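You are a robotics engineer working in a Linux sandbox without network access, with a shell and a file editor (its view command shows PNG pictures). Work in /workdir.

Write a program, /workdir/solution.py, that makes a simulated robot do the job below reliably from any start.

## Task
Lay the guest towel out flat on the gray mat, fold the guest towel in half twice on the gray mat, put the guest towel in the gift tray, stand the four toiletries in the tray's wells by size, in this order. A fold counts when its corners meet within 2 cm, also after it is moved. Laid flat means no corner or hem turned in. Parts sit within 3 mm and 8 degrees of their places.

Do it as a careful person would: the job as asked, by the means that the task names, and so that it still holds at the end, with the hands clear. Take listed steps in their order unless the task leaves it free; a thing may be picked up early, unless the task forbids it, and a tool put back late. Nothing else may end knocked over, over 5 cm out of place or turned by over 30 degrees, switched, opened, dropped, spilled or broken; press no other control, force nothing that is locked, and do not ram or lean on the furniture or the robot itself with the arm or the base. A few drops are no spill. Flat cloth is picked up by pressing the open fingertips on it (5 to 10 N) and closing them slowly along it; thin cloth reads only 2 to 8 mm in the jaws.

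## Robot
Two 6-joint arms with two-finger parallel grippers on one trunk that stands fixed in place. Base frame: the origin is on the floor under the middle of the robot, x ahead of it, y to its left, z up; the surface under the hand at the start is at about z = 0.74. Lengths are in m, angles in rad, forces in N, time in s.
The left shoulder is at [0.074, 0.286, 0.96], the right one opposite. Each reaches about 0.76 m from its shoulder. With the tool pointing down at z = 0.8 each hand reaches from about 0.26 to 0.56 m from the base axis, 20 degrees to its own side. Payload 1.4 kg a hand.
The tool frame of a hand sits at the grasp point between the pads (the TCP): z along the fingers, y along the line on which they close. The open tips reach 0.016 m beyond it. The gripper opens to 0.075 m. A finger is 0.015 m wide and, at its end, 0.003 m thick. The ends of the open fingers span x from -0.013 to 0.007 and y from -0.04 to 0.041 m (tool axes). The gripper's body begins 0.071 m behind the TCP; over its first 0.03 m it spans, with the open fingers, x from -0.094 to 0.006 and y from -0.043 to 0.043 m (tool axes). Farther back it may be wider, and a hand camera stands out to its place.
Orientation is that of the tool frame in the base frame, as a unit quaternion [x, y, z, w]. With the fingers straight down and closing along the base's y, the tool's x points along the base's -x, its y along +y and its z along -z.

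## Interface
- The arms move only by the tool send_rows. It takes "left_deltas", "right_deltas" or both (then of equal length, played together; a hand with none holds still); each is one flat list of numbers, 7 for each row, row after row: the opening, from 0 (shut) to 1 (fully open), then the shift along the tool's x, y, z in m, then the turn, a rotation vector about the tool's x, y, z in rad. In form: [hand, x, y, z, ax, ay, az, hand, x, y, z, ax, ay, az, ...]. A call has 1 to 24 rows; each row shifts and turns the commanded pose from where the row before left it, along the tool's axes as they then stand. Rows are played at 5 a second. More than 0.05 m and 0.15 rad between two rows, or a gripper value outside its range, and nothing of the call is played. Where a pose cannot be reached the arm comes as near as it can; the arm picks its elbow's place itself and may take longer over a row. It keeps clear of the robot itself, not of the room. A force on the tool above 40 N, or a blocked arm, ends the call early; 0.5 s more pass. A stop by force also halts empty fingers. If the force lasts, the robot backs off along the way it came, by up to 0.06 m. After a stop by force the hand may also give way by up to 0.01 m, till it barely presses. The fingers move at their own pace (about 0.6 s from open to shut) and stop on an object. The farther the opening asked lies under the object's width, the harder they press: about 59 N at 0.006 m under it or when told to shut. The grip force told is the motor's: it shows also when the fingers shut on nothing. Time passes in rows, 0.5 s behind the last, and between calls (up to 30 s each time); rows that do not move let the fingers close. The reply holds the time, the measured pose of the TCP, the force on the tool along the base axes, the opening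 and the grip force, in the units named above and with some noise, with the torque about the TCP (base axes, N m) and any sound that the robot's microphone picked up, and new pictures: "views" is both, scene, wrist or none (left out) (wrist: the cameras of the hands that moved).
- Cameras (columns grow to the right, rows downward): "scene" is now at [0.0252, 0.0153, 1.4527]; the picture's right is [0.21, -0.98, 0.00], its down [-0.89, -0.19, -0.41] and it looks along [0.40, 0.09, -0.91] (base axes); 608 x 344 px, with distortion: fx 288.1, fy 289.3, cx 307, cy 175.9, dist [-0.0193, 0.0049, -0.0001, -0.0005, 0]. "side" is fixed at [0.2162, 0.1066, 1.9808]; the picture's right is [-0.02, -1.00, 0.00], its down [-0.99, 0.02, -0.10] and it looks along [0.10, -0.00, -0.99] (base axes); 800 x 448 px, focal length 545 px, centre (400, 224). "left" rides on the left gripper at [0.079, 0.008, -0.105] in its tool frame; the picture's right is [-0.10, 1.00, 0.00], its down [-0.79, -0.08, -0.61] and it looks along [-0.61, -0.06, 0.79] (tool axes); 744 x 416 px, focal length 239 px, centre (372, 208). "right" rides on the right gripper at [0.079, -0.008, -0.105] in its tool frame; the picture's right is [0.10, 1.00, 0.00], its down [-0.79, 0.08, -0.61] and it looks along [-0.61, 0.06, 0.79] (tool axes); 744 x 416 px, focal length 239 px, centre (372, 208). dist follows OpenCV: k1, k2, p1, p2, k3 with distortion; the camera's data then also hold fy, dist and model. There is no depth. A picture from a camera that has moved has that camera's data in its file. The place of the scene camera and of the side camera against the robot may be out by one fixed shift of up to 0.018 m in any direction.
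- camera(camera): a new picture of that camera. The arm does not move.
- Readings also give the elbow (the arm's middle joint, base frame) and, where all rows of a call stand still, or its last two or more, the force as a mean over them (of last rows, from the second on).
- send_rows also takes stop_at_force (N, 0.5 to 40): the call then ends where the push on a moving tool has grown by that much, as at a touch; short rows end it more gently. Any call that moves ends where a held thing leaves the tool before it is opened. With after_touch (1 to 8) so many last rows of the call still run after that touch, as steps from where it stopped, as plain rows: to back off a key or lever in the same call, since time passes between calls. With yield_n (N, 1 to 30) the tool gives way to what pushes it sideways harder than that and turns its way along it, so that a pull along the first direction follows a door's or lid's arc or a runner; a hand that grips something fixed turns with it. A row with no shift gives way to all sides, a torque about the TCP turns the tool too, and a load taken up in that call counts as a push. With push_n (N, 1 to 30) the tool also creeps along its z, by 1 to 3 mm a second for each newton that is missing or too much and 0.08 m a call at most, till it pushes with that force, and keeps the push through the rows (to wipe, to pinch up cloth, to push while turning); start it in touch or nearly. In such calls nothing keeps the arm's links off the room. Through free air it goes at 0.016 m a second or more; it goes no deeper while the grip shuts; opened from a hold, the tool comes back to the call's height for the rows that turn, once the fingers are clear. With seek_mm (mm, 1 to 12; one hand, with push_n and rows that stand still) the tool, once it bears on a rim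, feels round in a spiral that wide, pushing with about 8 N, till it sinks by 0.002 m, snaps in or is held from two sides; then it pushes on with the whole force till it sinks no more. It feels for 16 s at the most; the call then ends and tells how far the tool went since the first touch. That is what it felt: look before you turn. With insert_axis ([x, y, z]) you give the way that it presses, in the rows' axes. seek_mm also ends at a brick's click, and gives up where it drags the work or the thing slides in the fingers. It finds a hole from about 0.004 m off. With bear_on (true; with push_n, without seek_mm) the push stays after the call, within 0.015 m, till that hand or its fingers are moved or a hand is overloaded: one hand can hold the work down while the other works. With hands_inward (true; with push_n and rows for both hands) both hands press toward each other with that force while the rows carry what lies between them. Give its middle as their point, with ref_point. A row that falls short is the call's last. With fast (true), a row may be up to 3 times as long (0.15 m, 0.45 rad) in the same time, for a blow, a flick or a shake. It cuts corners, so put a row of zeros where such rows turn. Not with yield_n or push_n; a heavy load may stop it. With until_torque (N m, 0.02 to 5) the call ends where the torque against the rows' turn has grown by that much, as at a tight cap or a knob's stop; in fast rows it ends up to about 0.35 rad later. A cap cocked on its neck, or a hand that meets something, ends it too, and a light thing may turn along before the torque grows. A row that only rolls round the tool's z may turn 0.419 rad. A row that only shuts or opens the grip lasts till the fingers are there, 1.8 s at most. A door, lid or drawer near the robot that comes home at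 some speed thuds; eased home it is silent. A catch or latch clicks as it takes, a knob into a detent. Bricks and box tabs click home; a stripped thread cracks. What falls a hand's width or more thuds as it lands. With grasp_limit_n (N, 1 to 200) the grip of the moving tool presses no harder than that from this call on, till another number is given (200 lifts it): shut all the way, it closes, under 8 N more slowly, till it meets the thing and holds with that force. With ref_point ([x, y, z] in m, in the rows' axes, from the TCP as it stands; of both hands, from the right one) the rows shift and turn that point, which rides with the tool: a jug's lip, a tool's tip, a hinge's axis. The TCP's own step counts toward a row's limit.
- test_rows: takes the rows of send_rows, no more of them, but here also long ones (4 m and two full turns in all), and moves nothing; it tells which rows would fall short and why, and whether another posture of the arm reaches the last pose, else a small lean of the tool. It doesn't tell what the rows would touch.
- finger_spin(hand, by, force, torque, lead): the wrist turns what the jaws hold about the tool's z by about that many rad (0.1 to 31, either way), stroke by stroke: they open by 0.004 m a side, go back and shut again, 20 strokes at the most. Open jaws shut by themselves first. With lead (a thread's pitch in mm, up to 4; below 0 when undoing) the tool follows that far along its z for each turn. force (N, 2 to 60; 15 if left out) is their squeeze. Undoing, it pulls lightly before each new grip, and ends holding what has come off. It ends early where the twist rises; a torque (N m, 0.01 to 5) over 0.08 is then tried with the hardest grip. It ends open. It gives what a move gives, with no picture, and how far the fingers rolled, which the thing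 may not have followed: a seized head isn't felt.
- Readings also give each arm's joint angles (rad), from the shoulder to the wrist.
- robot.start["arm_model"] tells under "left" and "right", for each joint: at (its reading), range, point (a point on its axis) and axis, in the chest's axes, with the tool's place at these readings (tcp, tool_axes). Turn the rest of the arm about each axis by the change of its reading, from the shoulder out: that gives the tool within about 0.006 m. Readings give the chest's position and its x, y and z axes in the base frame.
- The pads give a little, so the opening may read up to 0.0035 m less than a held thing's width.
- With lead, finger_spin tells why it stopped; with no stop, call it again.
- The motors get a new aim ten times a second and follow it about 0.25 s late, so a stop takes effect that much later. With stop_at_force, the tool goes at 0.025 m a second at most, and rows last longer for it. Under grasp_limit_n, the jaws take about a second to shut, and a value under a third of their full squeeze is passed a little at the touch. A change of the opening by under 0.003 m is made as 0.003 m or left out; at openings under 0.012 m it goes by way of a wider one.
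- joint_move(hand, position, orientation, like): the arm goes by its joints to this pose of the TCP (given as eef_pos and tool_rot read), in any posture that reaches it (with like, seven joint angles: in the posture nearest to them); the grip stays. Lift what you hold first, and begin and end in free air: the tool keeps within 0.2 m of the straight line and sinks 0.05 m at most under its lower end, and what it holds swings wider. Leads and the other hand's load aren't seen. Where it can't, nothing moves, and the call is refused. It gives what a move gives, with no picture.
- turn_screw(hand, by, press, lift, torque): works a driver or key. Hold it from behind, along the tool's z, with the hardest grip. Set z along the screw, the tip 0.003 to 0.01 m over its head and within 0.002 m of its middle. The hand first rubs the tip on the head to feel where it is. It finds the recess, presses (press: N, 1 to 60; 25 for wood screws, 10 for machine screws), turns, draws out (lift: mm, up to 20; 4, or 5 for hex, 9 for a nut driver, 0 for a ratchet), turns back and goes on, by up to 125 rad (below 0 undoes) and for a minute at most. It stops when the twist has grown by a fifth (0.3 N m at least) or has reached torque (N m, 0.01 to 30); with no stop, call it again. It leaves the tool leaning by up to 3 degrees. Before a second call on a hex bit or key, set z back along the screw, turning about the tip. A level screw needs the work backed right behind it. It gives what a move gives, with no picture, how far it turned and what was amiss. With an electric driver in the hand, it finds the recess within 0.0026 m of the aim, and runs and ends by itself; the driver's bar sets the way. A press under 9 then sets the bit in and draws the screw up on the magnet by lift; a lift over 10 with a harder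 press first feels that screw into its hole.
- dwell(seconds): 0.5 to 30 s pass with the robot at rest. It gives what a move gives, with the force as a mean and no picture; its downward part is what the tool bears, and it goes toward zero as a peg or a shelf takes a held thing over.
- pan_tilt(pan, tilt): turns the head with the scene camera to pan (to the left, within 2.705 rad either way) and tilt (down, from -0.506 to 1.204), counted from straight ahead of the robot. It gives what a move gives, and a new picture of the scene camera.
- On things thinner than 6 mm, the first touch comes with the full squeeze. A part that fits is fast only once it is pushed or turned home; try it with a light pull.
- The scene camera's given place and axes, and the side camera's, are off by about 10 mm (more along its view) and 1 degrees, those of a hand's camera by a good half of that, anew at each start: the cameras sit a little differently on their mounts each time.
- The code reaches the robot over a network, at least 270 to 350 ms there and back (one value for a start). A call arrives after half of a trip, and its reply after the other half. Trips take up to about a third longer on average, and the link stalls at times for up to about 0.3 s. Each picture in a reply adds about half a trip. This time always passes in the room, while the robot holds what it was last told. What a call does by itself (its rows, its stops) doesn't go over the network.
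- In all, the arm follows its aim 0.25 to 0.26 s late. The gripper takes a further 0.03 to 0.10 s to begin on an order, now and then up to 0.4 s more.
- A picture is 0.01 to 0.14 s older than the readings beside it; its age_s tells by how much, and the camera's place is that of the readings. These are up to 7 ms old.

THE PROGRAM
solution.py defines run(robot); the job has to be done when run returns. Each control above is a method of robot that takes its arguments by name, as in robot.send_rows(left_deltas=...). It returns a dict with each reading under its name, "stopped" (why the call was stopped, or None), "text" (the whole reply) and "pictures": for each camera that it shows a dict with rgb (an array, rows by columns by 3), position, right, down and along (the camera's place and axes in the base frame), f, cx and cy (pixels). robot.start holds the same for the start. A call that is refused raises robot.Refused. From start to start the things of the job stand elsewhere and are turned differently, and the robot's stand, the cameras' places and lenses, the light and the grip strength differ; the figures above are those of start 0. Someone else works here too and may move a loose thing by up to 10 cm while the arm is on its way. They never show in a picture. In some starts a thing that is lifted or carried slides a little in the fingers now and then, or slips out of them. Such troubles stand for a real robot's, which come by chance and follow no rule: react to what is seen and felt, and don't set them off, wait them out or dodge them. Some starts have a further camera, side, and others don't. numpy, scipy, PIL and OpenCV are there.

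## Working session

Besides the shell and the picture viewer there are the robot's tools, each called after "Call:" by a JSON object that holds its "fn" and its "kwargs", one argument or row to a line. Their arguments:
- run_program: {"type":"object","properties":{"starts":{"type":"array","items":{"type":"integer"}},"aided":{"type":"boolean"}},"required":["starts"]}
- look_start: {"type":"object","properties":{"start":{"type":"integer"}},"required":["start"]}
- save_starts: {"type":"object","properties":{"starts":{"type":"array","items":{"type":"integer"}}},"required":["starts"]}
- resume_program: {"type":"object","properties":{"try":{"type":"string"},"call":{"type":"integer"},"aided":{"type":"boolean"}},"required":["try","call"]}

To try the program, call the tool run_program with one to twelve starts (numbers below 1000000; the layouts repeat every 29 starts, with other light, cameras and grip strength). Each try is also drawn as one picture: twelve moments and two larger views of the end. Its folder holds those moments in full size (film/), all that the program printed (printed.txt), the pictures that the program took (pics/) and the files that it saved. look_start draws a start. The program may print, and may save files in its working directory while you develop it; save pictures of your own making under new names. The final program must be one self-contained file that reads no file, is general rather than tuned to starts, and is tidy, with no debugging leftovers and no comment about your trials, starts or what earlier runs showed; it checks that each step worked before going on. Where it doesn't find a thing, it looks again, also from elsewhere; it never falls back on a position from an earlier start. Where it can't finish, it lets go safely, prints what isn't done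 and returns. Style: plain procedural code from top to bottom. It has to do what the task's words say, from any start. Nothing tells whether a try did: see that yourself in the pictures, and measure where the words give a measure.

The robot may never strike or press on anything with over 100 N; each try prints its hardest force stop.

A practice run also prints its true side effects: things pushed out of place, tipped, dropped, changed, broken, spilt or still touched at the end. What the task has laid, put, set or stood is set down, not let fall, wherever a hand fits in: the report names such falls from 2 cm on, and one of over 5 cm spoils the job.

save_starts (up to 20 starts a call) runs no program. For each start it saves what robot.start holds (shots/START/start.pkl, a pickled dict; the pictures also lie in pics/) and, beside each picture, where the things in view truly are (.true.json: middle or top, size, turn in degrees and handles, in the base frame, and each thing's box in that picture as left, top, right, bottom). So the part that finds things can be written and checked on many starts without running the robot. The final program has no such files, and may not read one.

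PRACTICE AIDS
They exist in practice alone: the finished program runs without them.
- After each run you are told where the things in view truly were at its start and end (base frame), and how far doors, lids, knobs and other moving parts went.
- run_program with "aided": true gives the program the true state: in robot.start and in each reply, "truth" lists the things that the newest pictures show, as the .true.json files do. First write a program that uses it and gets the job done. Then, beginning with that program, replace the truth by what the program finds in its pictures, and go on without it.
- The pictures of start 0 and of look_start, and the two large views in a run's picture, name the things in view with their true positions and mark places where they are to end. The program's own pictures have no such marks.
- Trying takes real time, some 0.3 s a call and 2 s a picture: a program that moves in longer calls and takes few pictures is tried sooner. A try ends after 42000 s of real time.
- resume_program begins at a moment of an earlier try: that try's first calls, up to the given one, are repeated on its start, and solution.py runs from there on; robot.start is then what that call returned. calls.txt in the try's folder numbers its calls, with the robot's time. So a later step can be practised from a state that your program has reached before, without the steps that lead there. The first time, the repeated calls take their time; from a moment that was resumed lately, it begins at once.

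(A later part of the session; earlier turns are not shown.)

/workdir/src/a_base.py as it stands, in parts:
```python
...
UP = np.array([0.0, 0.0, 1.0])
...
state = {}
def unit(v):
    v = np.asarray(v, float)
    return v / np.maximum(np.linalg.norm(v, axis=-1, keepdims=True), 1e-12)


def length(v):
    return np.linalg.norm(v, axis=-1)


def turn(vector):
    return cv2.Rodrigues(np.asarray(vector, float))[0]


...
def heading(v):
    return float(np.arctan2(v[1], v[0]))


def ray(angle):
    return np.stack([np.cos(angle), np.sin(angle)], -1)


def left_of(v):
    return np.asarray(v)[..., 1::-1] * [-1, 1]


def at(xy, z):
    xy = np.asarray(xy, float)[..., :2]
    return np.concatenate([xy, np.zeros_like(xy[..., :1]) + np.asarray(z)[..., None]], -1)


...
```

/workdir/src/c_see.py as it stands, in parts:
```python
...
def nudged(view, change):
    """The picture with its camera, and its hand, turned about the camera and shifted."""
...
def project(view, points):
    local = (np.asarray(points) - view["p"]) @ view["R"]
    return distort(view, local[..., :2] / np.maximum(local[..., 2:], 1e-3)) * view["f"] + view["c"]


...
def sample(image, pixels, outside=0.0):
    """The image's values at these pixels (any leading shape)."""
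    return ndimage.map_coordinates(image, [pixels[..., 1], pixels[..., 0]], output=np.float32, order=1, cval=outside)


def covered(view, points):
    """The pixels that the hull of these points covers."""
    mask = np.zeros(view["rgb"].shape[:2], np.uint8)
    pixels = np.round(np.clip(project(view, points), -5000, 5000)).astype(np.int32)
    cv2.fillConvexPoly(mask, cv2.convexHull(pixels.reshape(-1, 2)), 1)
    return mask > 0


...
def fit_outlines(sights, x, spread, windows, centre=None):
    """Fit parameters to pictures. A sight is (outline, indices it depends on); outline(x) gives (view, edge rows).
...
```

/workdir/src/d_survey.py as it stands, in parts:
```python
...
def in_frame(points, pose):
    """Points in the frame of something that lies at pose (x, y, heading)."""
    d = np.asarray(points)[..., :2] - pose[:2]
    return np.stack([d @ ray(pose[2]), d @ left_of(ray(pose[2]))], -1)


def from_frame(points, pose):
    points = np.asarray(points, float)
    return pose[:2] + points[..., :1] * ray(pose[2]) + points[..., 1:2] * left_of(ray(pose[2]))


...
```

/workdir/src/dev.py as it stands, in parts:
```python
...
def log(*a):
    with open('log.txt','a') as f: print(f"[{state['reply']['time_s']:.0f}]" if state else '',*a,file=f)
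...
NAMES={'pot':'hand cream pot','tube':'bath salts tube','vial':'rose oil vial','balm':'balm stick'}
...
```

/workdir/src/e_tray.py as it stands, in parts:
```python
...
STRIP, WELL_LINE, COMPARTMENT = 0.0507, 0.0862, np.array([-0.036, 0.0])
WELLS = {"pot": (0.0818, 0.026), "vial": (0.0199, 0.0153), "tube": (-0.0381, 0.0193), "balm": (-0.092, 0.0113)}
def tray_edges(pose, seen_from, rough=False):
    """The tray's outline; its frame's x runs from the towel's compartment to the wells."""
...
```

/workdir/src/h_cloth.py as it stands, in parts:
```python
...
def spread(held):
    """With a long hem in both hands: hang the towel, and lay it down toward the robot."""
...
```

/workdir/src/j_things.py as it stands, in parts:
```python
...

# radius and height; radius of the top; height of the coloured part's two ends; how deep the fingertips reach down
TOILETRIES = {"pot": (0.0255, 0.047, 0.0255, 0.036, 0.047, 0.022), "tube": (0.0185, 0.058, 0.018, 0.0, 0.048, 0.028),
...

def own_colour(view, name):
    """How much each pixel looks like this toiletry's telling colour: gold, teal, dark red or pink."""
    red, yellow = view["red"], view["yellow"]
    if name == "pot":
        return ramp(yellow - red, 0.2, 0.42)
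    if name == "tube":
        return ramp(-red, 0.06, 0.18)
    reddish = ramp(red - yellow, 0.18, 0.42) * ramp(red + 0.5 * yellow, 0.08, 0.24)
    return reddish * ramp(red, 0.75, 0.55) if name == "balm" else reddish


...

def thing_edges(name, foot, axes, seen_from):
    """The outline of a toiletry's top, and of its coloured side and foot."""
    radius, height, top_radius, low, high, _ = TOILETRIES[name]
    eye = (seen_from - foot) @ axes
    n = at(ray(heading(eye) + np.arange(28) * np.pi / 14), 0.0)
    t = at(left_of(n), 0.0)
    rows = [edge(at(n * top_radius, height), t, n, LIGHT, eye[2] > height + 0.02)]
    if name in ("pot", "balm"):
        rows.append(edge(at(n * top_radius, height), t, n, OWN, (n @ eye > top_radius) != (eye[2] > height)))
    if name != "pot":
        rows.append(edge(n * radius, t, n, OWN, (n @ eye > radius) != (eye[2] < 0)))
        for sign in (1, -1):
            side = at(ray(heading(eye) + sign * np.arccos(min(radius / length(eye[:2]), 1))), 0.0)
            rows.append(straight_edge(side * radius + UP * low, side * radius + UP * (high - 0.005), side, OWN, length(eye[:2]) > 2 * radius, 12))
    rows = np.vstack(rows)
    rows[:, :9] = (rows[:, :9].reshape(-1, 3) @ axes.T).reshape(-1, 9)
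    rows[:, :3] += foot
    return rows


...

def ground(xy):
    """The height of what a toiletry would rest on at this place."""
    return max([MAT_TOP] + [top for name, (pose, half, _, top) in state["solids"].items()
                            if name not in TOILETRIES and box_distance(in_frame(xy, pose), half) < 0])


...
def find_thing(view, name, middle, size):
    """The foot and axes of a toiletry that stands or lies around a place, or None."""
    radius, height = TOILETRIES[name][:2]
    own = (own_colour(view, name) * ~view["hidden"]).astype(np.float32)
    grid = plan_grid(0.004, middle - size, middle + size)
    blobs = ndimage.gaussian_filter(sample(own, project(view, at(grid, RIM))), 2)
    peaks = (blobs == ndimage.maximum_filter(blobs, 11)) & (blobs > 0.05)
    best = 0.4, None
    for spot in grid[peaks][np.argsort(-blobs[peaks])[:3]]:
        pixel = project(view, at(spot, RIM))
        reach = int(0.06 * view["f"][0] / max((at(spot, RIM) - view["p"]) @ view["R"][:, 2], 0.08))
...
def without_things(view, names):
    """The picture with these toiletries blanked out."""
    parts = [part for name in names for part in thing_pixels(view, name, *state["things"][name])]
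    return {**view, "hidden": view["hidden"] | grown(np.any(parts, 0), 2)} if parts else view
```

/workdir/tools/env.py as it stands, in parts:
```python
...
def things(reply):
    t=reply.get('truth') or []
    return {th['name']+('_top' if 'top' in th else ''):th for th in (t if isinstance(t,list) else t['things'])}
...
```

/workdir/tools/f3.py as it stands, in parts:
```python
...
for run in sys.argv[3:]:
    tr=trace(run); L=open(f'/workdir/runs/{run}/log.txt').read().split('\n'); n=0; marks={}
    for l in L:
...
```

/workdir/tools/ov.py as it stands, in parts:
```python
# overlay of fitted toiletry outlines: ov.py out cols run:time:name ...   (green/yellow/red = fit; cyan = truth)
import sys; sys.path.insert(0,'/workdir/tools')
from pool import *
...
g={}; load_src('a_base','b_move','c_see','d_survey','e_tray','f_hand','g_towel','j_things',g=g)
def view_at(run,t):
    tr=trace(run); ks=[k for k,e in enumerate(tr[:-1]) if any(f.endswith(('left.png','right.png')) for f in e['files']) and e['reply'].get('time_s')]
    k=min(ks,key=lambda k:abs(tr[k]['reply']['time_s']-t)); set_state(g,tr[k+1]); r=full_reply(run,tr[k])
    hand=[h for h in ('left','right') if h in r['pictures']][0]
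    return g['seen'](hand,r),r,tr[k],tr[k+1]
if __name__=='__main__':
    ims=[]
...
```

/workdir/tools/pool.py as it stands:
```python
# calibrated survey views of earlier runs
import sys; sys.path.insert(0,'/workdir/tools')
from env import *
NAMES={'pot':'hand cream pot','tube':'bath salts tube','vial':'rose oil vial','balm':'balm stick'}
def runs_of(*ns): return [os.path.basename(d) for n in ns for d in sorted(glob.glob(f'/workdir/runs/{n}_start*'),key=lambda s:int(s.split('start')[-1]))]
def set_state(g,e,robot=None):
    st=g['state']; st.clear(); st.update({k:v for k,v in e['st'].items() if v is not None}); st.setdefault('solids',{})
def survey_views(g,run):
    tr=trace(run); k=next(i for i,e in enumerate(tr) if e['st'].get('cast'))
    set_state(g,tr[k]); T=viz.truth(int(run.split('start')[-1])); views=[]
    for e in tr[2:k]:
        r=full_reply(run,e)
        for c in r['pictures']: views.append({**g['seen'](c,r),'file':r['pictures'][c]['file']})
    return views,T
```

Call:
{"fn": "run_program", "kwargs": {
  "starts": [59,88,91],
  "aided": true
}}

```text
start 59: the program ran to its end; ended at 133 s after 111 calls; force stops 0; side effects: none; picture: runs/021_start59/film.png
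truly, at the start (base frame, m): guest towel middle [0.393, 0.382, 0.761], its own corners [[0.353, 0.488, 0.743], [0.325, 0.331, 0.743], [0.294, 0.279, 0.743], [0.407, 0.476, 0.787]], 31% lying open; gray mat top [0.371, 0.19, 0.74], turned -90.0 degrees; gift tray top [0.401, 0.048, 0.755], turned -90.0 degrees; gift tray middle [0.401, 0.012, 0.762], turned -90.0 degrees; hand cream pot middle [0.331, -0.257, 0.771], turned 178.0 degrees; rose oil vial middle [0.25, -0.209, 0.785], turned -108.0 degrees; bath salts tube middle [0.233, -0.012, 0.779], turned -90.0 degrees; balm stick middle [0.233, -0.16, 0.783], turned -90.0 degrees; black prep board middle [0.361, -0.11, 0.745], turned -90.0 degrees
truly, at the end (base frame, m): guest towel middle [0.393, 0.382, 0.761], its own corners [[0.353, 0.488, 0.743], [0.325, 0.331, 0.743], [0.294, 0.279, 0.743], [0.407, 0.476, 0.787]], 31% lying open; gray mat top [0.371, 0.19, 0.74], turned -90.0 degrees; gift tray top [0.401, 0.048, 0.755], turned -90.0 degrees; gift tray middle [0.401, 0.012, 0.762], turned -90.0 degrees; hand cream pot middle [0.331, -0.257, 0.771], turned 178.0 degrees; rose oil vial middle [0.25, -0.209, 0.785], turned -108.0 degrees; bath salts tube middle [0.233, -0.012, 0.779], turned -90.0 degrees; balm stick middle [0.233, -0.16, 0.783], turned -90.0 degrees; black prep board middle [0.361, -0.11, 0.745], turned -90.0 degrees

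start 88: the program ran to its end; ended at 139 s after 111 calls; force stops 0; side effects: none; picture: runs/021_start88/film.png
truly, at the start (base frame, m): guest towel middle [0.393, 0.382, 0.761], its own corners [[0.353, 0.488, 0.743], [0.325, 0.331, 0.743], [0.294, 0.279, 0.743], [0.407, 0.476, 0.787]], 31% lying open; gray mat top [0.371, 0.19, 0.74], turned -90.0 degrees; gift tray top [0.401, 0.048, 0.755], turned -90.0 degrees; gift tray middle [0.401, 0.012, 0.762], turned -90.0 degrees; hand cream pot middle [0.331, -0.257, 0.771], turned 178.0 degrees; rose oil vial middle [0.25, -0.209, 0.785], turned -108.0 degrees; bath salts tube middle [0.233, -0.012, 0.779], turned -90.0 degrees; balm stick middle [0.233, -0.16, 0.783], turned -90.0 degrees; black prep board middle [0.361, -0.11, 0.745], turned -90.0 degrees
truly, at the end (base frame, m): guest towel middle [0.393, 0.382, 0.761], its own corners [[0.353, 0.488, 0.743], [0.325, 0.331, 0.743], [0.294, 0.279, 0.743], [0.407, 0.476, 0.787]], 31% lying open; gray mat top [0.371, 0.19, 0.74], turned -90.0 degrees; gift tray top [0.401, 0.048, 0.755], turned -90.0 degrees; gift tray middle [0.401, 0.012, 0.762], turned -90.0 degrees; hand cream pot middle [0.331, -0.257, 0.771], turned 178.0 degrees; rose oil vial middle [0.25, -0.209, 0.785], turned -108.0 degrees; bath salts tube middle [0.233, -0.012, 0.779], turned -90.0 degrees; balm stick middle [0.233, -0.16, 0.783], turned -90.0 degrees; black prep board middle [0.361, -0.11, 0.745], turned -90.0 degrees

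start 91: the program ran to its end; ended at 134 s after 111 calls; force stops 0; side effects: none; picture: runs/021_start91/film.png
truly, at the start (base frame, m): guest towel middle [0.393, 0.432, 0.761], its own corners [[0.353, 0.538, 0.743], [0.325, 0.381, 0.743], [0.294, 0.329, 0.743], [0.407, 0.526, 0.787]], 31% lying open; gray mat top [0.371, 0.24, 0.74], turned -90.0 degrees; gift tray top [0.389, -0.006, 0.755], turned 2.0 degrees; gift tray middle [0.425, -0.005, 0.762], turned 2.0 degrees; hand cream pot middle [0.328, -0.175, 0.774], turned -95.0 degrees; rose oil vial middle [0.232, -0.191, 0.785], turned -138.0 degrees; bath salts tube middle [0.233, 0.038, 0.779], turned -90.0 degrees; balm stick middle [0.233, -0.11, 0.783], turned -90.0 degrees; black prep board middle [0.361, -0.06, 0.745], turned -90.0 degrees
truly, at the end (base frame, m): guest towel middle [0.393, 0.432, 0.761], its own corners [[0.353, 0.538, 0.743], [0.325, 0.381, 0.743], [0.294, 0.329, 0.743], [0.407, 0.526, 0.787]], 31% lying open; gray mat top [0.371, 0.24, 0.74], turned -90.0 degrees; gift tray top [0.389, -0.006, 0.755], turned 2.0 degrees; gift tray middle [0.425, -0.005, 0.762], turned 2.0 degrees; hand cream pot middle [0.328, -0.175, 0.774], turned -95.0 degrees; rose oil vial middle [0.232, -0.191, 0.785], turned -138.0 degrees; bath salts tube middle [0.233, 0.038, 0.779], turned -90.0 degrees; balm stick middle [0.233, -0.11, 0.783], turned -90.0 degrees; black prep board middle [0.361, -0.06, 0.745], turned -90.0 degrees
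```

```bash
cd /workdir; python - <<'EOF'
import re,numpy as np
L={}
for s in (59,88,91):
    L[s]=[l for l in open(f'runs/021_start{s}/log.txt') if re.match(r'\[\d+\] S ',l)]
for rows in zip(*L.values()):
    tag=rows[0].split(' S ')[1].split('[')[0]; out=[]
    for l in rows[:2]:
        v=[np.array(x.split(),float) for x in re.findall(r'\[([^\]]*)\]',l)[1:]]
        out+=[' '.join(f'{a:4.1f}' for a in v[k])+f' F{v[k+2][0]:3.0f}' for k in (0,1)]
    print(f'{tag:11s}',' | '.join(out))
EOF
grep -A3 '\] J' runs/021_start59/log.txt | grep -v '#' | cut -c1-200 | head -20
```

```text
arrive      -8.8 -0.3  3.7 F -0 | -4.4  2.9  3.0 F -1 | -3.9  1.8  2.6 F -0 | -3.9  0.6  2.0 F -1
still       -4.9 -0.9  1.7 F -6 | -0.8  3.2  1.8 F -0 |  0.1  1.9  0.9 F -1 |  0.2  0.1  1.0 F  0
still       -4.8 -0.9  1.7 F -5 | -0.8  3.2  1.8 F -1 | -0.0  2.0  0.8 F -1 |  0.1  0.1  1.0 F -0
still       -4.8 -0.9  1.7 F -6 | -0.9  3.2  1.7 F -1 | -0.0  1.9  0.7 F -1 |  0.1  0.1  0.9 F -0
still       -4.7 -0.9  1.7 F -5 | -1.0  3.2  1.7 F -1 | -0.1  1.9  0.7 F -2 | -0.0  0.1  0.9 F -1
x2          -3.2 -1.0  0.2 F -6 | -0.4  2.6  0.3 F -6 |  0.6  1.5  0.2 F -6 |  0.6  0.5  0.4 F -6
still       -3.1 -1.1  0.2 F -6 | -0.3  2.6  0.3 F -6 |  0.7  1.5  0.2 F -7 |  0.7  0.5  0.5 F -6
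x4           1.9 -0.5  0.6 F -6 |  2.2  1.9  0.0 F -7 |  2.9  1.6 -0.3 F -6 |  2.9  0.5 -0.1 F -6
still        2.0 -0.6  0.6 F -6 |  2.7  1.9  0.3 F -7 |  3.4  1.3  0.1 F -4 |  3.0  0.6 -0.1 F -6
x6           5.2 -1.0 -0.2 F -7 |  5.5  1.7  0.4 F -5 |  5.3  1.3  0.5 F -7 |  5.7  0.9  0.3 F -7
still        5.3 -0.9 -0.1 F -3 |  5.7  1.6  0.3 F -6 |  6.2  1.3 -0.1 F -6 |  5.9  0.9 -0.2 F -6
x4           4.2 -0.7 -0.5 F  4 |  4.9  2.0  0.3 F  4 |  4.3  1.3 -0.8 F  4 |  5.3  0.9 -0.2 F  4
still        4.0 -0.8 -0.5 F  3 |  3.9  2.2 -0.2 F  4 |  4.2  1.3 -0.8 F  6 |  4.4  0.6 -0.6 F  5
x2           2.5 -0.3 -0.7 F  7 |  0.9  1.9 -0.9 F  7 |  1.8  1.5 -0.5 F  7 |  1.4  0.8 -1.1 F  7
still        2.2 -0.5 -0.8 F  6 |  0.6  1.7 -0.8 F  6 |  1.8  1.5 -0.5 F  6 |  1.4  0.8 -0.9 F  4
x0           0.2 -0.7 -0.5 F  6 | -1.1  1.2 -0.5 F  6 |  0.5  1.3 -0.2 F  6 | -0.5  0.3 -0.7 F  7
still        0.1 -0.7 -0.5 F  6 | -1.5  1.3 -0.2 F  4 | -0.4  1.1 -0.7 F  7 | -0.6  0.3 -0.7 F  7
x-2         -2.6 -1.0 -1.3 F  5 | -3.8  1.5  0.3 F  6 | -2.8  1.1 -0.4 F  7 | -3.2  0.7 -0.6 F  6
still       -3.5 -0.8 -1.4 F  2 | -3.8  1.5  0.3 F  7 | -2.9  1.1 -0.4 F  6 | -3.3  0.7 -0.5 F  6
y2          -1.6  1.0 -1.0 F -4 | -3.3  2.5  0.1 F -4 | -2.5  2.1 -0.7 F -4 | -1.6  2.1  0.4 F -5
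y4          -0.5  3.7 -0.2 F -5 | -2.6  4.2  0.3 F -5 | -1.6  4.1  0.1 F -5 | -1.6  3.9  0.2 F -2
y6          -0.7  5.1  0.0 F -4 | -2.1  5.6  0.0 F -4 | -1.3  5.8  0.0 F -5 | -1.6  5.7  0.3 F -0
y4          -0.4  4.2  0.3 F -0 | -1.8  4.4  0.0 F -4 | -1.3  4.9  0.3 F -1 | -1.5  4.4  0.4 F -3
y2          -0.4  2.9  0.1 F  1 | -2.0  2.5  0.0 F -1 | -1.2  3.4  0.3 F -2 | -0.9  2.5  0.7 F -3
y0          -0.3  0.8 -0.1 F -0 | -1.0  0.7  0.4 F -5 | -1.5  2.1  0.1 F  4 | -0.7  0.9  0.6 F -0
up           0.9  0.6 12.6 F  1 |  1.0  0.4 12.8 F  0 |  1.5  1.2 10.8 F  1 |  2.8  0.4 12.4 F  1
down slow   -1.8  0.4  2.8 F -1 | -1.9  1.3  1.3 F -0 | -0.7  1.1  2.2 F -1 | -1.6  1.0  1.2 F -1
still       -1.1  0.7  2.1 F -1 | -1.5  1.0  1.0 F -0 | -0.4  1.1  2.1 F -0 | -1.2  1.0  1.0 F -1
up           1.1  0.8 13.4 F  0 |  1.2  1.0 12.8 F  1 |  3.0  1.3 13.4 F  0 |  1.7  1.4 10.8 F  2
down slow   -1.0  0.7  1.7 F  0 | -2.1  0.9  1.9 F -0 | -1.3  1.4  2.6 F -1 | -1.3  1.5  1.6 F -0
still       -0.6  0.7  1.6 F -0 | -1.6  1.0  1.7 F -0 | -0.7  1.4  2.4 F -1 | -1.0  1.6  1.5 F -1
dither      -1.1  0.6 -0.2 F  2 | -1.1  1.2  0.3 F -5 | -0.9  1.3 -0.1 F  0 | -1.6  1.1  0.0 F -2
still       -1.1  0.6 -0.2 F  3 | -1.0  1.4  0.3 F -6 | -0.9  1.3 -0.1 F -0 | -1.5  1.1  0.0 F -3
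long still  -1.2  0.6 -0.2 F  2 | -0.8  1.3  0.3 F -5 | -0.8  1.3  0.0 F  0 | -1.2  1.0  0.2 F -1
arrive      -5.1  2.4  6.3 F -2 | -3.4  4.5  1.9 F -1 | -3.4 -0.4  2.8 F -1 | -4.7  2.6  5.3 F -1
still       -1.3  2.8  5.1 F -1 | -0.0  4.5  1.1 F -0 |  0.7 -0.4  1.6 F  0 | -0.3  3.0  2.6 F-10
still       -1.4  2.7  5.0 F -1 | -0.1  4.4  0.9 F -0 |  0.6 -0.3  1.5 F -1 | -0.2  3.0  2.6 F -9
still       -1.4  2.7  4.9 F -2 | -0.2  4.3  0.8 F -2 |  0.6 -0.3  1.4 F -1 | -0.2  3.0  2.6 F -8
still       -1.5  2.8  4.8 F -1 | -0.2  4.3  0.7 F -1 |  0.5 -0.3  1.3 F -2 | -0.1  2.9  2.6 F -8
x2          -0.4  1.9  3.0 F-10 |  1.8  4.3 -0.1 F-11 |  3.1 -0.9  1.9 F-10 |  3.5  2.9  1.9 F-11
still       -0.3  1.9  3.0 F-10 |  1.9  4.3 -0.1 F-11 |  3.3 -0.9  1.7 F-10 |  3.6  2.9  1.9 F-10
x4           3.0  1.8  2.5 F-11 |  5.8  3.5  0.3 F-11 |  6.2 -0.9  2.0 F-10 |  5.7  2.4  1.9 F-11
still        3.1  1.8  2.5 F-10 |  5.9  3.7  0.6 F-11 |  6.3 -0.9  1.4 F-11 |  5.5  2.6  1.4 F-10
x6           5.9  1.0  1.6 F-11 |  7.3  3.2  1.1 F-12 |  8.6 -0.6  1.3 F-11 |  8.0  2.4  2.0 F-12
still        6.0  1.0  1.6 F-10 |  7.2  3.2  1.1 F-11 |  8.5 -0.3  1.5 F-11 |  7.7  2.4  2.0 F-11
x4           2.3  0.5 -0.9 F  7 |  4.0  2.5 -1.3 F  7 |  4.7 -0.6 -1.1 F  7 |  5.1  2.0 -0.2 F  5
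still        2.2  0.5 -0.9 F -2 |  2.7  2.5 -1.9 F  9 |  4.7 -0.6 -1.1 F  6 |  4.9  1.9 -0.3 F  5
x2          -0.4  0.7 -2.4 F 11 | -0.6  2.3 -3.1 F 11 |  0.2 -0.4 -1.4 F 10 |  0.3  1.9 -2.3 F 12
still       -0.8  0.6 -2.7 F 11 | -0.4  2.4 -3.1 F 11 |  0.3 -0.9 -1.5 F  7 |  0.4  1.8 -2.2 F 11
x0          -1.6  0.6 -2.6 F 11 | -1.8  2.4 -2.6 F 11 | -1.5 -0.3 -1.3 F 10 | -2.5  1.7 -2.6 F 11
still       -2.0  0.2 -1.6 F 11 | -2.5  2.3 -1.8 F 10 | -1.5 -0.4 -1.3 F 10 | -2.1  1.7 -2.6 F 10
x-2         -4.6  0.3 -2.1 F 11 | -4.1  2.3 -2.2 F 12 | -2.7 -0.5 -2.4 F 11 | -3.7  1.4 -2.0 F 11
still       -5.1  0.3 -2.4 F 10 | -3.9  2.2 -2.2 F 11 | -2.5 -0.5 -2.4 F 10 | -3.6  1.3 -2.4 F 11
y2          -0.5  2.0  0.6 F -8 | -0.6  3.3 -0.3 F -5 | -1.3  1.1 -1.8 F -3 | -1.2  2.8 -1.0 F -6
y4           0.3  2.7  0.7 F-11 |  0.3  4.8  0.4 F -0 | -0.7  2.4 -1.3 F -4 | -1.3  4.2 -1.0 F -2
y6           0.4  4.6  0.2 F -5 |  0.8  6.8  0.5 F -8 |  0.8  5.3 -0.1 F -5 |  1.1  6.7  0.6 F-11
y4           0.3  3.8  0.5 F  1 |  0.6  6.4  0.9 F -9 | -0.7  4.2 -1.1 F  8 |  1.1  5.4  0.7 F -9
y2           1.1  1.7  0.5 F -9 |  0.7  4.2  0.5 F -4 | -0.6  2.7 -0.9 F  8 |  1.3  3.7  0.6 F -9
y0           0.6  0.3  0.7 F  3 |  0.7  2.4  0.7 F -4 | -0.5  0.9 -1.1 F  1 |  0.9  2.0  0.6 F  3
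up           1.6 -0.2 11.6 F  1 |  1.4  2.6 12.1 F  2 |  1.9  0.2 12.0 F  1 |  2.7  1.8 11.5 F  1
down slow   -2.0 -0.1  1.9 F  2 | -1.6  1.7  2.4 F -2 | -1.2 -0.0  2.4 F -2 | -0.5  1.7  1.7 F  1
still       -1.5  0.1  1.7 F  1 | -1.4  1.8  2.1 F  2 | -0.4  0.2  1.9 F -1 | -0.3  1.6  1.6 F  2
up           2.8  0.5 12.1 F -2 | -0.1  1.8 11.2 F  3 |  2.4  1.0 11.4 F -1 |  2.6  1.9 11.3 F  1
down slow   -2.8 -0.3  1.0 F  4 | -2.2  2.2  1.9 F  0 | -1.2  0.3  2.2 F  0 | -2.0  2.1  0.1 F  5
still       -2.4 -0.2  0.7 F  4 | -2.1  2.0  1.8 F -1 | -0.8  0.3  2.0 F -0 | -1.8  2.1  0.0 F  5
dither      -2.8 -0.5 -2.6 F  6 | -1.5  1.5 -0.5 F -3 |  0.2  0.2 -0.3 F  6 |  0.7  2.0  1.1 F -6
still       -2.7 -0.5 -2.5 F  4 | -1.4  1.4 -0.5 F -3 |  0.2  0.2 -0.4 F  5 |  0.7  2.0  1.1 F -4
long still  -2.5 -0.5 -2.2 F  4 | -1.2  1.5 -0.3 F -2 |  0.1  0.2 -0.4 F  3 |  0.7  1.8  1.0 F -3
arrive      -7.1  3.6 -3.5 F 13 | -8.5 -0.0 -1.8 F  9 | -7.0  2.8 -2.7 F 10 | -7.6  0.2 -4.4 F 13
still       -1.8  3.7 -2.5 F 15 | -4.0  0.2 -1.0 F 10 | -2.5  2.9 -1.7 F 11 | -3.1  0.3 -3.8 F 14
still       -1.8  3.7 -2.4 F 14 | -4.0  0.2 -1.0 F 10 | -2.6  2.9 -1.7 F 10 | -3.2  0.2 -3.7 F 13
still       -1.8  3.7 -2.4 F 12 | -4.1  0.2 -1.0 F  8 | -2.6  2.9 -1.7 F 10 | -3.2  0.2 -3.6 F 13
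still       -1.8  3.7 -2.3 F 12 | -4.1  0.2 -1.0 F  8 | -2.6  3.0 -1.6 F 10 | -3.2  0.2 -3.5 F 12
x2           1.0  2.6  0.8 F -9 | -0.6  0.4  2.4 F-14 |  0.0  2.5  1.0 F-12 |  1.9  0.3  2.5 F-13
still        0.9  2.5  0.8 F -3 | -0.6  0.4  2.4 F-13 |  0.1  2.4  1.0 F-10 |  3.6  0.5  3.1 F-14
x4           4.3  1.7  1.7 F-13 |  4.2  0.9  3.8 F-14 |  6.0  2.4  2.5 F-14 |  5.8  1.0  2.7 F-15
still        4.5  1.6  1.6 F-14 |  4.0  0.8  3.7 F-14 |  6.4  2.5  2.4 F-14 |  5.9  0.2  2.2 F-15
x6           8.0  0.8  2.6 F-15 |  6.9  0.7  3.7 F-14 |  8.5  2.2  2.3 F-16 |  7.1  0.5  3.4 F-16
still        8.3  0.9  2.9 F-14 |  6.5  0.6  3.5 F-14 |  8.0  2.2  2.1 F-14 |  6.9  0.6  3.3 F-14
x4           2.6  1.2 -3.3 F 14 |  4.7  1.0  1.6 F  6 |  3.7  1.9 -2.4 F 13 |  4.5 -0.0  0.6 F  6
still        2.6  1.2 -3.2 F 15 |  4.7  1.0  1.5 F  5 |  3.4  1.8 -2.6 F 14 |  4.1  0.2  0.1 F  7
x2          -0.4  0.8 -4.5 F 15 | -0.9  0.3 -3.8 F 15 | -0.7  2.0 -5.2 F 15 | -1.4  0.1 -4.9 F 16
still       -1.0  1.1 -4.5 F 14 | -0.8  0.6 -3.9 F 14 | -0.6  1.8 -4.9 F 15 | -1.0  0.1 -4.7 F 14
x0          -2.8  0.9 -3.9 F 15 | -4.4  0.9 -5.0 F 13 | -2.5  2.2 -4.3 F 15 | -3.0  0.3 -4.0 F 14
still       -2.8  0.5 -4.6 F 14 | -3.6  0.9 -4.9 F 15 | -2.5  2.2 -4.8 F 15 | -2.8  0.4 -4.2 F 14
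x-2         -5.5  1.4 -4.7 F 15 | -6.0  0.1 -5.6 F 14 | -5.2  2.2 -4.0 F 15 | -5.2  0.9 -4.6 F 14
still       -5.2  1.3 -4.5 F  5 | -5.7  0.2 -5.1 F 15 | -4.9  2.2 -3.9 F 14 | -4.9  1.0 -4.1 F 14
y2          -0.7  3.1  0.3 F-11 | -0.7  2.4  1.1 F-11 |  0.1  3.3  1.6 F-13 | -0.1  2.3  1.1 F-13
y4           0.3  4.3  1.6 F -7 |  1.2  3.1  2.6 F-12 |  0.4  4.3  1.8 F -2 |  1.1  4.6  2.5 F-15
y6           0.1  5.8  1.2 F  0 |  0.9  5.5  2.5 F -4 | -0.1  6.0  1.7 F -2 |  1.1  6.2  2.2 F -9
y4           0.1  5.2  1.3 F -8 |  1.9  5.0  2.1 F-14 |  0.8  4.9  2.2 F-14 |  1.0  4.7  2.3 F -9
y2           0.2  3.0  1.1 F  5 |  2.0  3.9  2.8 F-15 |  0.8  3.3  2.3 F -3 |  1.1  3.1  2.4 F -8
y0          -0.5  0.8  0.3 F  6 |  2.4  2.4  2.8 F-13 |  0.7  1.5  2.0 F -1 |  1.0  2.1  2.4 F -9
up           0.8  1.3 11.6 F  1 |  4.1  2.7 16.8 F-12 |  2.9  1.2 14.2 F  2 |  3.1  2.7 16.2 F -8
down slow   -2.9  0.5  1.3 F -1 | -3.1  1.9 -0.3 F  9 | -2.9  1.2 -0.6 F  1 | -2.8  0.7  0.3 F  5
still       -2.3  0.8  1.2 F  1 | -3.1  2.1 -1.4 F 10 | -2.3  1.2 -0.5 F -0 | -2.5  0.5 -0.2 F  6
up           2.2  0.9 13.9 F -2 |  3.1  1.7 15.5 F -7 |  4.1  1.2 15.2 F -8 |  3.1  0.8 16.2 F -6
down slow   -3.3 -1.4 -0.1 F  6 | -2.7  1.1  0.2 F  8 | -2.9  0.8  0.8 F  5 | -3.9  0.9 -1.0 F  3
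still       -3.0 -1.5 -0.1 F  7 | -3.2  1.0 -1.5 F  9 | -2.3  0.8  0.2 F  4 | -3.6  0.9 -1.1 F -5
dither      -2.7 -0.9 -2.7 F 13 | -2.3  1.3 -1.0 F -7 | -2.5  0.1 -3.4 F -2 | -1.6  0.6 -0.1 F  6
still       -2.8 -0.9 -2.7 F 13 | -1.6  1.3 -0.2 F -7 | -2.2  0.2 -3.1 F -3 | -1.6  0.6 -0.1 F  5
long still  -2.8 -0.9 -2.5 F 10 | -1.6  1.5  0.0 F  4 | -1.8 -0.0 -2.4 F -1 | -1.7  0.6 -0.1 F  4
[128] J [-0.0028  0.0001 -0.0022] .09, 0.12]
right_grip_width: 0.0749
right_finger_force: 0.1
right_joint angles: [0.337, 0.529, 0.0, 1.511, 0.625, 1.597, -0.237]
--
[129] J [-0.0022  0.0003 -0.0026]
[130] J [ 0.0049  0.0027 -0.0168]
[131] J [ 0.0044  0.0016 -0.0014]
[132] J [ 0.0068  0.0023 -0.0175]
[133] J [ 0.0047  0.0032 -0.0014]
```

```bash
cd /workdir
cp src/j_things.py src/old/j_things_1.py; cp src/k_wells.py src/old/k_wells_1.py
python - <<'EOF'
s=open('/workdir/src/j_things.py').read()
a=s.index('# radius and height'); b=s.index('def own_colour')
s=s[:a]+'''# the body's radius and length; the cap's radius and lower end; the whole height; how deep the fingertips reach down
TOILETRIES = {"pot": (0.025, 0.036, 0.0255, 0.036, 0.047, 0.022), "tube": (0.0185, 0.049, 0.017, 0.05, 0.058, 0.028),
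              "vial": (0.014, 0.043, 0.0105, 0.054, 0.07, 0.038), "balm": (0.0103, 0.042, 0.011, 0.042, 0.066, 0.03)}


'''+s[b:]
a=s.index('def thing_edges'); b=s.index('def ground')
s=s[:a]+'''def thing_outline(name, eye):
    """Points and tangents of the edges that a toiletry shows to an eye, all in its own frame."""
    radius, shoulder, cap, neck, height, _ = TOILETRIES[name]
    parts, points, tangents = ((radius, 0.0, shoulder), (cap, neck, height)), [], []
    for r, z in ((radius, 0.0), (cap, neck), (cap, height)):
        out = ray(np.arange(0, 2 * np.pi, 0.002 / r))
        points.append(at(out * r, z))
        tangents.append(at(left_of(out), 0.0))
    for r, low, high in parts:
        heights = np.arange(low + 0.001, high, 0.002)
        for side in ray(heading(eye) + np.array([1, -1]) * np.arccos(min(r / length(eye[:2]), 1))):
            points.append(at(np.tile(side * r, (len(heights), 1)), heights))
            tangents.append(np.tile(UP, (len(heights), 1)))
    points, tangents = np.vstack(points), np.vstack(tangents)
    sight = points[:, None] + unit(eye - points)[:, None] * np.arange(1, 40)[:, None] * 0.0015
    hidden = sum((length(sight[..., :2]) < r - 0.0003) & (sight[..., 2] > low) & (sight[..., 2] < high) for r, low, high in parts)
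    return points[~hidden.any(1)], tangents[~hidden.any(1)]


def grain(view):
    """The picture's edges, in whatever colour, as two maps: the cosine and sine of twice their direction."""
    colours = np.dstack([view["light"], 2 * view["red"], 2 * view["yellow"]])
    dx, dy = (cv2.Sobel(colours, cv2.CV_32F, *order) / 8 for order in ((1, 0), (0, 1)))
    strength = np.sqrt((dx ** 2 + dy ** 2).sum(2)) + 1e-6
    ridge = np.minimum(strength / cv2.dilate(strength, np.ones((5, 5), np.uint8)), 1) ** 2
    gain = ridge * ~view["hidden"] / strength / np.hypot(strength, 0.04)
    return [(gain * part.sum(2)).astype(np.float32) for part in (dy ** 2 - dx ** 2, -2 * dx * dy)]


def fit_thing(view, name, foot, axes, spread):
    """A toiletry's foot and axes as a picture tells, and how well its outline then lies on edges.

    The spread is that of its middle along its own axes, and of its tilts about the first two."""
    half, maps, chance = UP * TOILETRIES[name][4] / 2, grain(view), np.random.default_rng(0)
    scale = view["f"][0] / length(foot + axes @ half - view["p"])
    mean, shape = np.zeros(5), np.diag(spread) * 1.3

    def poses(x):
        turned = axes @ Rotation.from_rotvec(x[:, 2:] @ np.eye(3, k=-1)).as_matrix()
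        return foot + (x[:, :3] + half) @ axes.T - turned @ half, turned
    for blur in np.geomspace(max(spread[:2]) * scale * 0.4, 0.5, 12):
        tried = mean + chance.normal(size=(400, 5)) @ shape.T * (np.arange(400) > 0)[:, None]
        feet, turned = poses(tried)
        points, tangents = thing_outline(name, (view["p"] - feet[0]) @ turned[0])
        pixels, onward = (project(view, feet[:, None] + part @ turned.transpose(0, 2, 1)) for part in (points, points + tangents * 1e-3))
        (dx, dy), size = np.moveaxis(unit(onward - pixels), -1, 0), length(onward - pixels)[0]
        cosine, sine = (sample(cv2.GaussianBlur(part, (0, 0), blur), pixels) for part in maps)
        along = (cosine * (dx ** 2 - dy ** 2) + sine * 2 * dx * dy) @ size * np.hypot(blur, 1)
        agrees = along / max(size @ (sample(view["hidden"], pixels[0], 1.0) == 0), 0.3 * size.sum())
        best = tried[np.argsort(0.012 * ((tried / spread) ** 2).sum(1) - agrees)[:30]]
        mean, shape = best[:10].mean(0), np.linalg.cholesky(1.3 * np.cov(best.T) + 0.1 * shape @ shape.T)
    return feet[0], turned[0], agrees[0]


'''+s[b:]
s=s.replace('''    radius, height, top_radius, low, high, _ = TOILETRIES[name]
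    ring, neck = ray(np.arange(16) * np.pi / 8), low or high
    body, cap = (covered(view, foot + np.vstack([at(ring * r, a), at(ring * r, b)]) @ axes.T)
                 for r, a, b in ((radius, 0.0, neck), (top_radius, neck, height)))''','''    radius, _, top_radius, neck, height, _ = TOILETRIES[name]
    ring = ray(np.arange(16) * np.pi / 8)
    body, cap = (covered(view, foot + np.vstack([at(ring * r, a), at(ring * r, b)]) @ axes.T)
                 for r, a, b in ((radius, 0.0, neck), (top_radius, neck, height)))''')
s=s.replace("radius, height = TOILETRIES[name][:2]","radius, height = TOILETRIES[name][::4]")
open('/workdir/src/j_things.py','w').write(s)
EOF
cat > tmp/t6.py <<'EOF'
import sys,re,time; sys.path.insert(0,'/workdir/tools')
from ov import *
globals().update({k:v for k,v in g.items() if not k.startswith('__')})
def events(run,kind):
    for l in open(f'/workdir/runs/{run}/log.txt'):
        m=re.match(rf'\[(\d+)\] {kind} (\w+)',l)
        if m: yield float(m[1]),m[2]
def draw(view,name,foot,axes,text):
    P,T=thing_outline(name,(view['p']-foot)@axes); px=project(view,foot+P@axes.T)
    c=project(view,foot+axes[:,2]*0.03).astype(int); c=np.clip(c,[65,80],[744-65,416-80]); im=(255*(view['rgb']/255)**0.8).astype(np.uint8)
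    im=cv2.resize(im[c[1]-80:c[1]+80,c[0]-65:c[0]+65],None,fx=2,fy=2,interpolation=cv2.INTER_CUBIC)
    for p,h in zip(px,sample(view['hidden'],px)):
        if h==0: cv2.circle(im,tuple(((p-c+[65,80])*2+0.5).round().astype(int)),1,(0,255,0),-1)
    cv2.putText(im,text,(2,12),0,0.42,(255,255,0),1); return im
def save(ims,out,cols=6):
    ims=ims+[np.zeros_like(ims[0])]*(-len(ims)%cols)
    Image.fromarray(np.vstack([np.hstack(ims[i:i+cols]) for i in range(0,len(ims),cols)])).save(out)
def truth_of(r,name):
    T=things(r); return T.get(NAMES[name]),T.get('gift tray')
if __name__=='__main__':
    ims=[]
    for run in runs_of('020'):
        for t,name in events(run,'held'):
            view,r,e,nxt=view_at(run,t); p,R=view['tool']; foot,axes=nxt['st']['things'][name]; T,Y=truth_of(r,name)
            axis=R.T@axes[:,2]; mid=R.T@(foot+axes[:,2]*TOILETRIES[name][4]/2-p)*[1,0,1]
            A=turn([0,np.arctan2(axis[0],axis[2]),0]); t0=time.time()
            foot,axes,ag=fit_thing(view,name,p+R@(mid-A[:,2]*TOILETRIES[name][4]/2),R@A,np.array([0.005,0.001,0.005,0.02,0.08]))
            line=f"{run[4:]} {t:.0f} {name} {ag:.2f} tilt {np.degrees(np.arccos(axes[2,2])):.0f}/{T and T['tilt']}"
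            ims.append(draw(view,name,foot,axes,line)); extra=''
            if T and Y and length(np.array(T['centre'][:2])-from_frame([WELL_LINE,WELLS[name][0]],state['tray']))<0.03:
                v2=without_things({**view},[]); state['things']={**state['things'],name:(foot,axes)}; v2=without_things(view,state['things'])
                def sight(x): return nudged(v2,np.array([x[4],x[5],0,0,0,-x[3]])),tray_edges(x[:3],view['p'])
                x,counts=fit_outlines([(sight,range(6))],np.append(state['tray'],[0,0,0]),[0.01,0.01,0.04,0.003,0.008,0.008],(12,8,5,3,2))
                f=sight(x)[0]; mid=f['p']+f['R']@view['R'].T@(foot+axes[:,2]*TOILETRIES[name][4]/2-view['p'])
                est=at(in_frame(mid,x[:3]),mid[2]); tr=at(in_frame(T['centre'],np.array([*Y['centre'][:2],np.radians(Y['yaw'])])),T['centre'][2])
                d=turn(UP*x[2])@(est-tr); xr=unit(at(R[:,0],0.0))
                extra=f"err toolx {d@xr*1000:.1f} tooly {d@at(left_of(xr),0.0)*1000:.1f} z {d[2]*1000:.1f} ({counts[0,1]/counts[0,0]:.2f})"
            print(line,np.round(R.T@(foot-p)*1000,1),np.round(R.T@axes[:,2],2),extra)
    save(ims[:24],'tmp/o.png'); save(ims[24:],'tmp/o2.png')
EOF
time python tmp/t6.py
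```

```text
start33 28 pot 0.62 tilt 0/0 [19.2  0.2 21.5] [-0.48  0.01 -0.88] 
start33 50 pot 0.65 tilt 0/0 [20.7 -0.1 20.2] [-0.49  0.   -0.87] 
start33 70 pot 0.63 tilt 0/0 [20.6  0.4 21.9] [-0.48  0.   -0.88] 
start33 90 tube 0.75 tilt 0/0 [14.1 -1.1 41.9] [-0.48  0.   -0.88] 
start33 98 tube 0.71 tilt 0/1 [12.7 -0.2 41.9] [-0.46  0.   -0.89] err toolx -1.2 tooly -0.2 z -0.3 (0.94)
start33 105 tube 0.69 tilt 1/0 [13.3 -0.6 41.5] [-0.46  0.   -0.89] err toolx -0.9 tooly -0.6 z -0.1 (0.93)
start33 136 tube 0.48 tilt 13/1 [17.5 -0.1 39.9] [-0.35 -0.01 -0.94] err toolx 8.6 tooly 0.3 z 17.5 (0.91)
start33 151 tube 0.27 tilt 5/68 [20.1 -1.8 53.3] [-0.33  0.01 -0.95] err toolx 8.2 tooly -16.4 z -14.5 (0.30)
start33 231 balm 0.49 tilt 4/0 [17.2 -1.  45.6] [-0.45  0.01 -0.89] 
start33 235 balm 0.51 tilt 5/2 [18.2 -0.3 44.5] [-0.45  0.   -0.89] err toolx -21.7 tooly 42.2 z -3.1 (0.17)
start33 254 balm 0.55 tilt 1/0 [10.1 -0.1 57.7] [-0.29 -0.01 -0.96] err toolx -39.1 tooly 26.8 z -1.3 (0.18)
start33 268 balm 0.55 tilt 2/10 [17.4 -0.8 52.9] [-0.28  0.   -0.96] err toolx -31.0 tooly 25.8 z 0.2 (0.19)
start33 289 balm 0.61 tilt 1/0 [13.7 -0.  53.8] [-0.27 -0.01 -0.96] err toolx -36.4 tooly 26.9 z 1.5 (0.18)
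start33 305 balm 0.42 tilt 8/33 [32.8  0.4 46.2] [-0.42 -0.01 -0.91] err toolx -30.3 tooly 29.4 z -1.7 (0.19)
start42 32 pot 0.58 tilt 0/0 [ 0.3 -0.9 36. ] [-0.01 -0.   -1.  ] 
start42 35 pot 0.64 tilt 1/0 [ 0.5 -1.  37.5] [-0.02  0.   -1.  ] err toolx -1.0 tooly 0.1 z -3.0 (0.97)
start42 42 pot 0.62 tilt 1/1 [ 0.8 -1.2 37.2] [-0.02  0.   -1.  ] err toolx -1.2 tooly -0.3 z -3.1 (0.98)
start42 68 tube 0.61 tilt 3/0 [ 3.8 -0.5 42.8] [ 0.04 -0.01 -1.  ] 
start42 72 tube 0.50 tilt 3/0 [ 2.7 -0.2 48.6] [ 0.06 -0.01 -1.  ] err toolx 0.1 tooly 0.4 z -3.2 (0.97)
start42 78 tube 0.62 tilt 2/1 [ 5.5 -0.8 51.8] [-0.01  0.01 -1.  ] err toolx 0.7 tooly 0.6 z -6.2 (0.98)
start42 102 vial 0.54 tilt 89/91 [32.   0.8 38.8] [-0.78 -0.01 -0.62] 
start42 111 vial 0.54 tilt 4/3 [33.2 -1.3 35.2] [-0.82  0.02 -0.58] 
start42 135 vial 0.50 tilt 15/0 [15.6 -0.9 50.3] [-0.07 -0.01 -1.  ] 
start42 140 vial 0.53 tilt 7/12 [18.4  0.2 42.3] [-0.23  0.   -0.97] err toolx 1.3 tooly 0.2 z 2.0 (0.96)
start42 147 vial 0.57 tilt 8/13 [18.7 -0.5 42.5] [-0.23  0.01 -0.97] err toolx 1.6 tooly -0.7 z 2.9 (0.95)
start42 183 balm 0.54 tilt 9/1 [ 0.3 -0.8 52.3] [ 0.15 -0.01 -0.99] 
start42 186 balm 0.53 tilt 1/0 [ 2.6 -0.3 48.9] [-0.03  0.01 -1.  ] err toolx -1.3 tooly 0.1 z -2.5 (0.97)
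start42 193 balm 0.55 tilt 0/1 [ 2.6 -0.1 48.6] [-0.02  0.01 -1.  ] err toolx -0.8 tooly 0.3 z -1.3 (0.99)
start50 27 pot 0.66 tilt 16/16 [19.8  1.4 27.9] [-0.5  -0.02 -0.86] 
start50 30 pot 0.66 tilt 2/2 [19.3  1.1 28. ] [-0.51 -0.02 -0.86] err toolx -1.6 tooly 0.3 z -0.7 (0.98)
start50 37 pot 0.65 tilt 2/2 [19.7  1.3 28.2] [-0.51 -0.02 -0.86] err toolx -2.3 tooly -0.1 z -0.1 (0.97)
start50 105 tube 0.73 tilt 1/0 [ 8.3  0.4 42.8] [-0.2  -0.01 -0.98] 
start50 108 tube 0.72 tilt 0/1 [ 9.4  0.9 42.1] [-0.21 -0.01 -0.98] err toolx -1.8 tooly 0.1 z -0.9 (0.98)
start50 115 tube 0.66 tilt 2/1 [ 8.9  0.7 42. ] [-0.21 -0.01 -0.98] err toolx -1.3 tooly -0.0 z -0.3 (0.96)
start50 140 vial 0.57 tilt 1/0 [19.9  0.2 43.4] [-0.47 -0.   -0.88] 
start50 144 vial 0.35 tilt 2/1 [22.9  0.6 42.8] [-0.44 -0.01 -0.9 ] err toolx 1.5 tooly 0.1 z -0.1 (1.00)
start50 151 vial 0.32 tilt 5/0 [22.4  0.4 41.9] [-0.41 -0.01 -0.91] err toolx 1.8 tooly -0.8 z 1.0 (0.99)
start50 176 balm 0.66 tilt 4/0 [ 8.1  0.4 44.1] [-0.16 -0.01 -0.99] 
start50 179 balm 0.50 tilt 5/2 [14.3 -0.1 50.1] [-0.18  0.01 -0.98] err toolx 3.8 tooly 0.1 z -2.2 (0.97)
start50 182 balm 0.44 tilt 5/1 [11.1  0.3 55.9] [-0.02 -0.01 -1.  ] err toolx 5.9 tooly 0.3 z -8.1 (0.99)
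real	0m17.453s
user	0m17.128s
sys	0m0.428s
```

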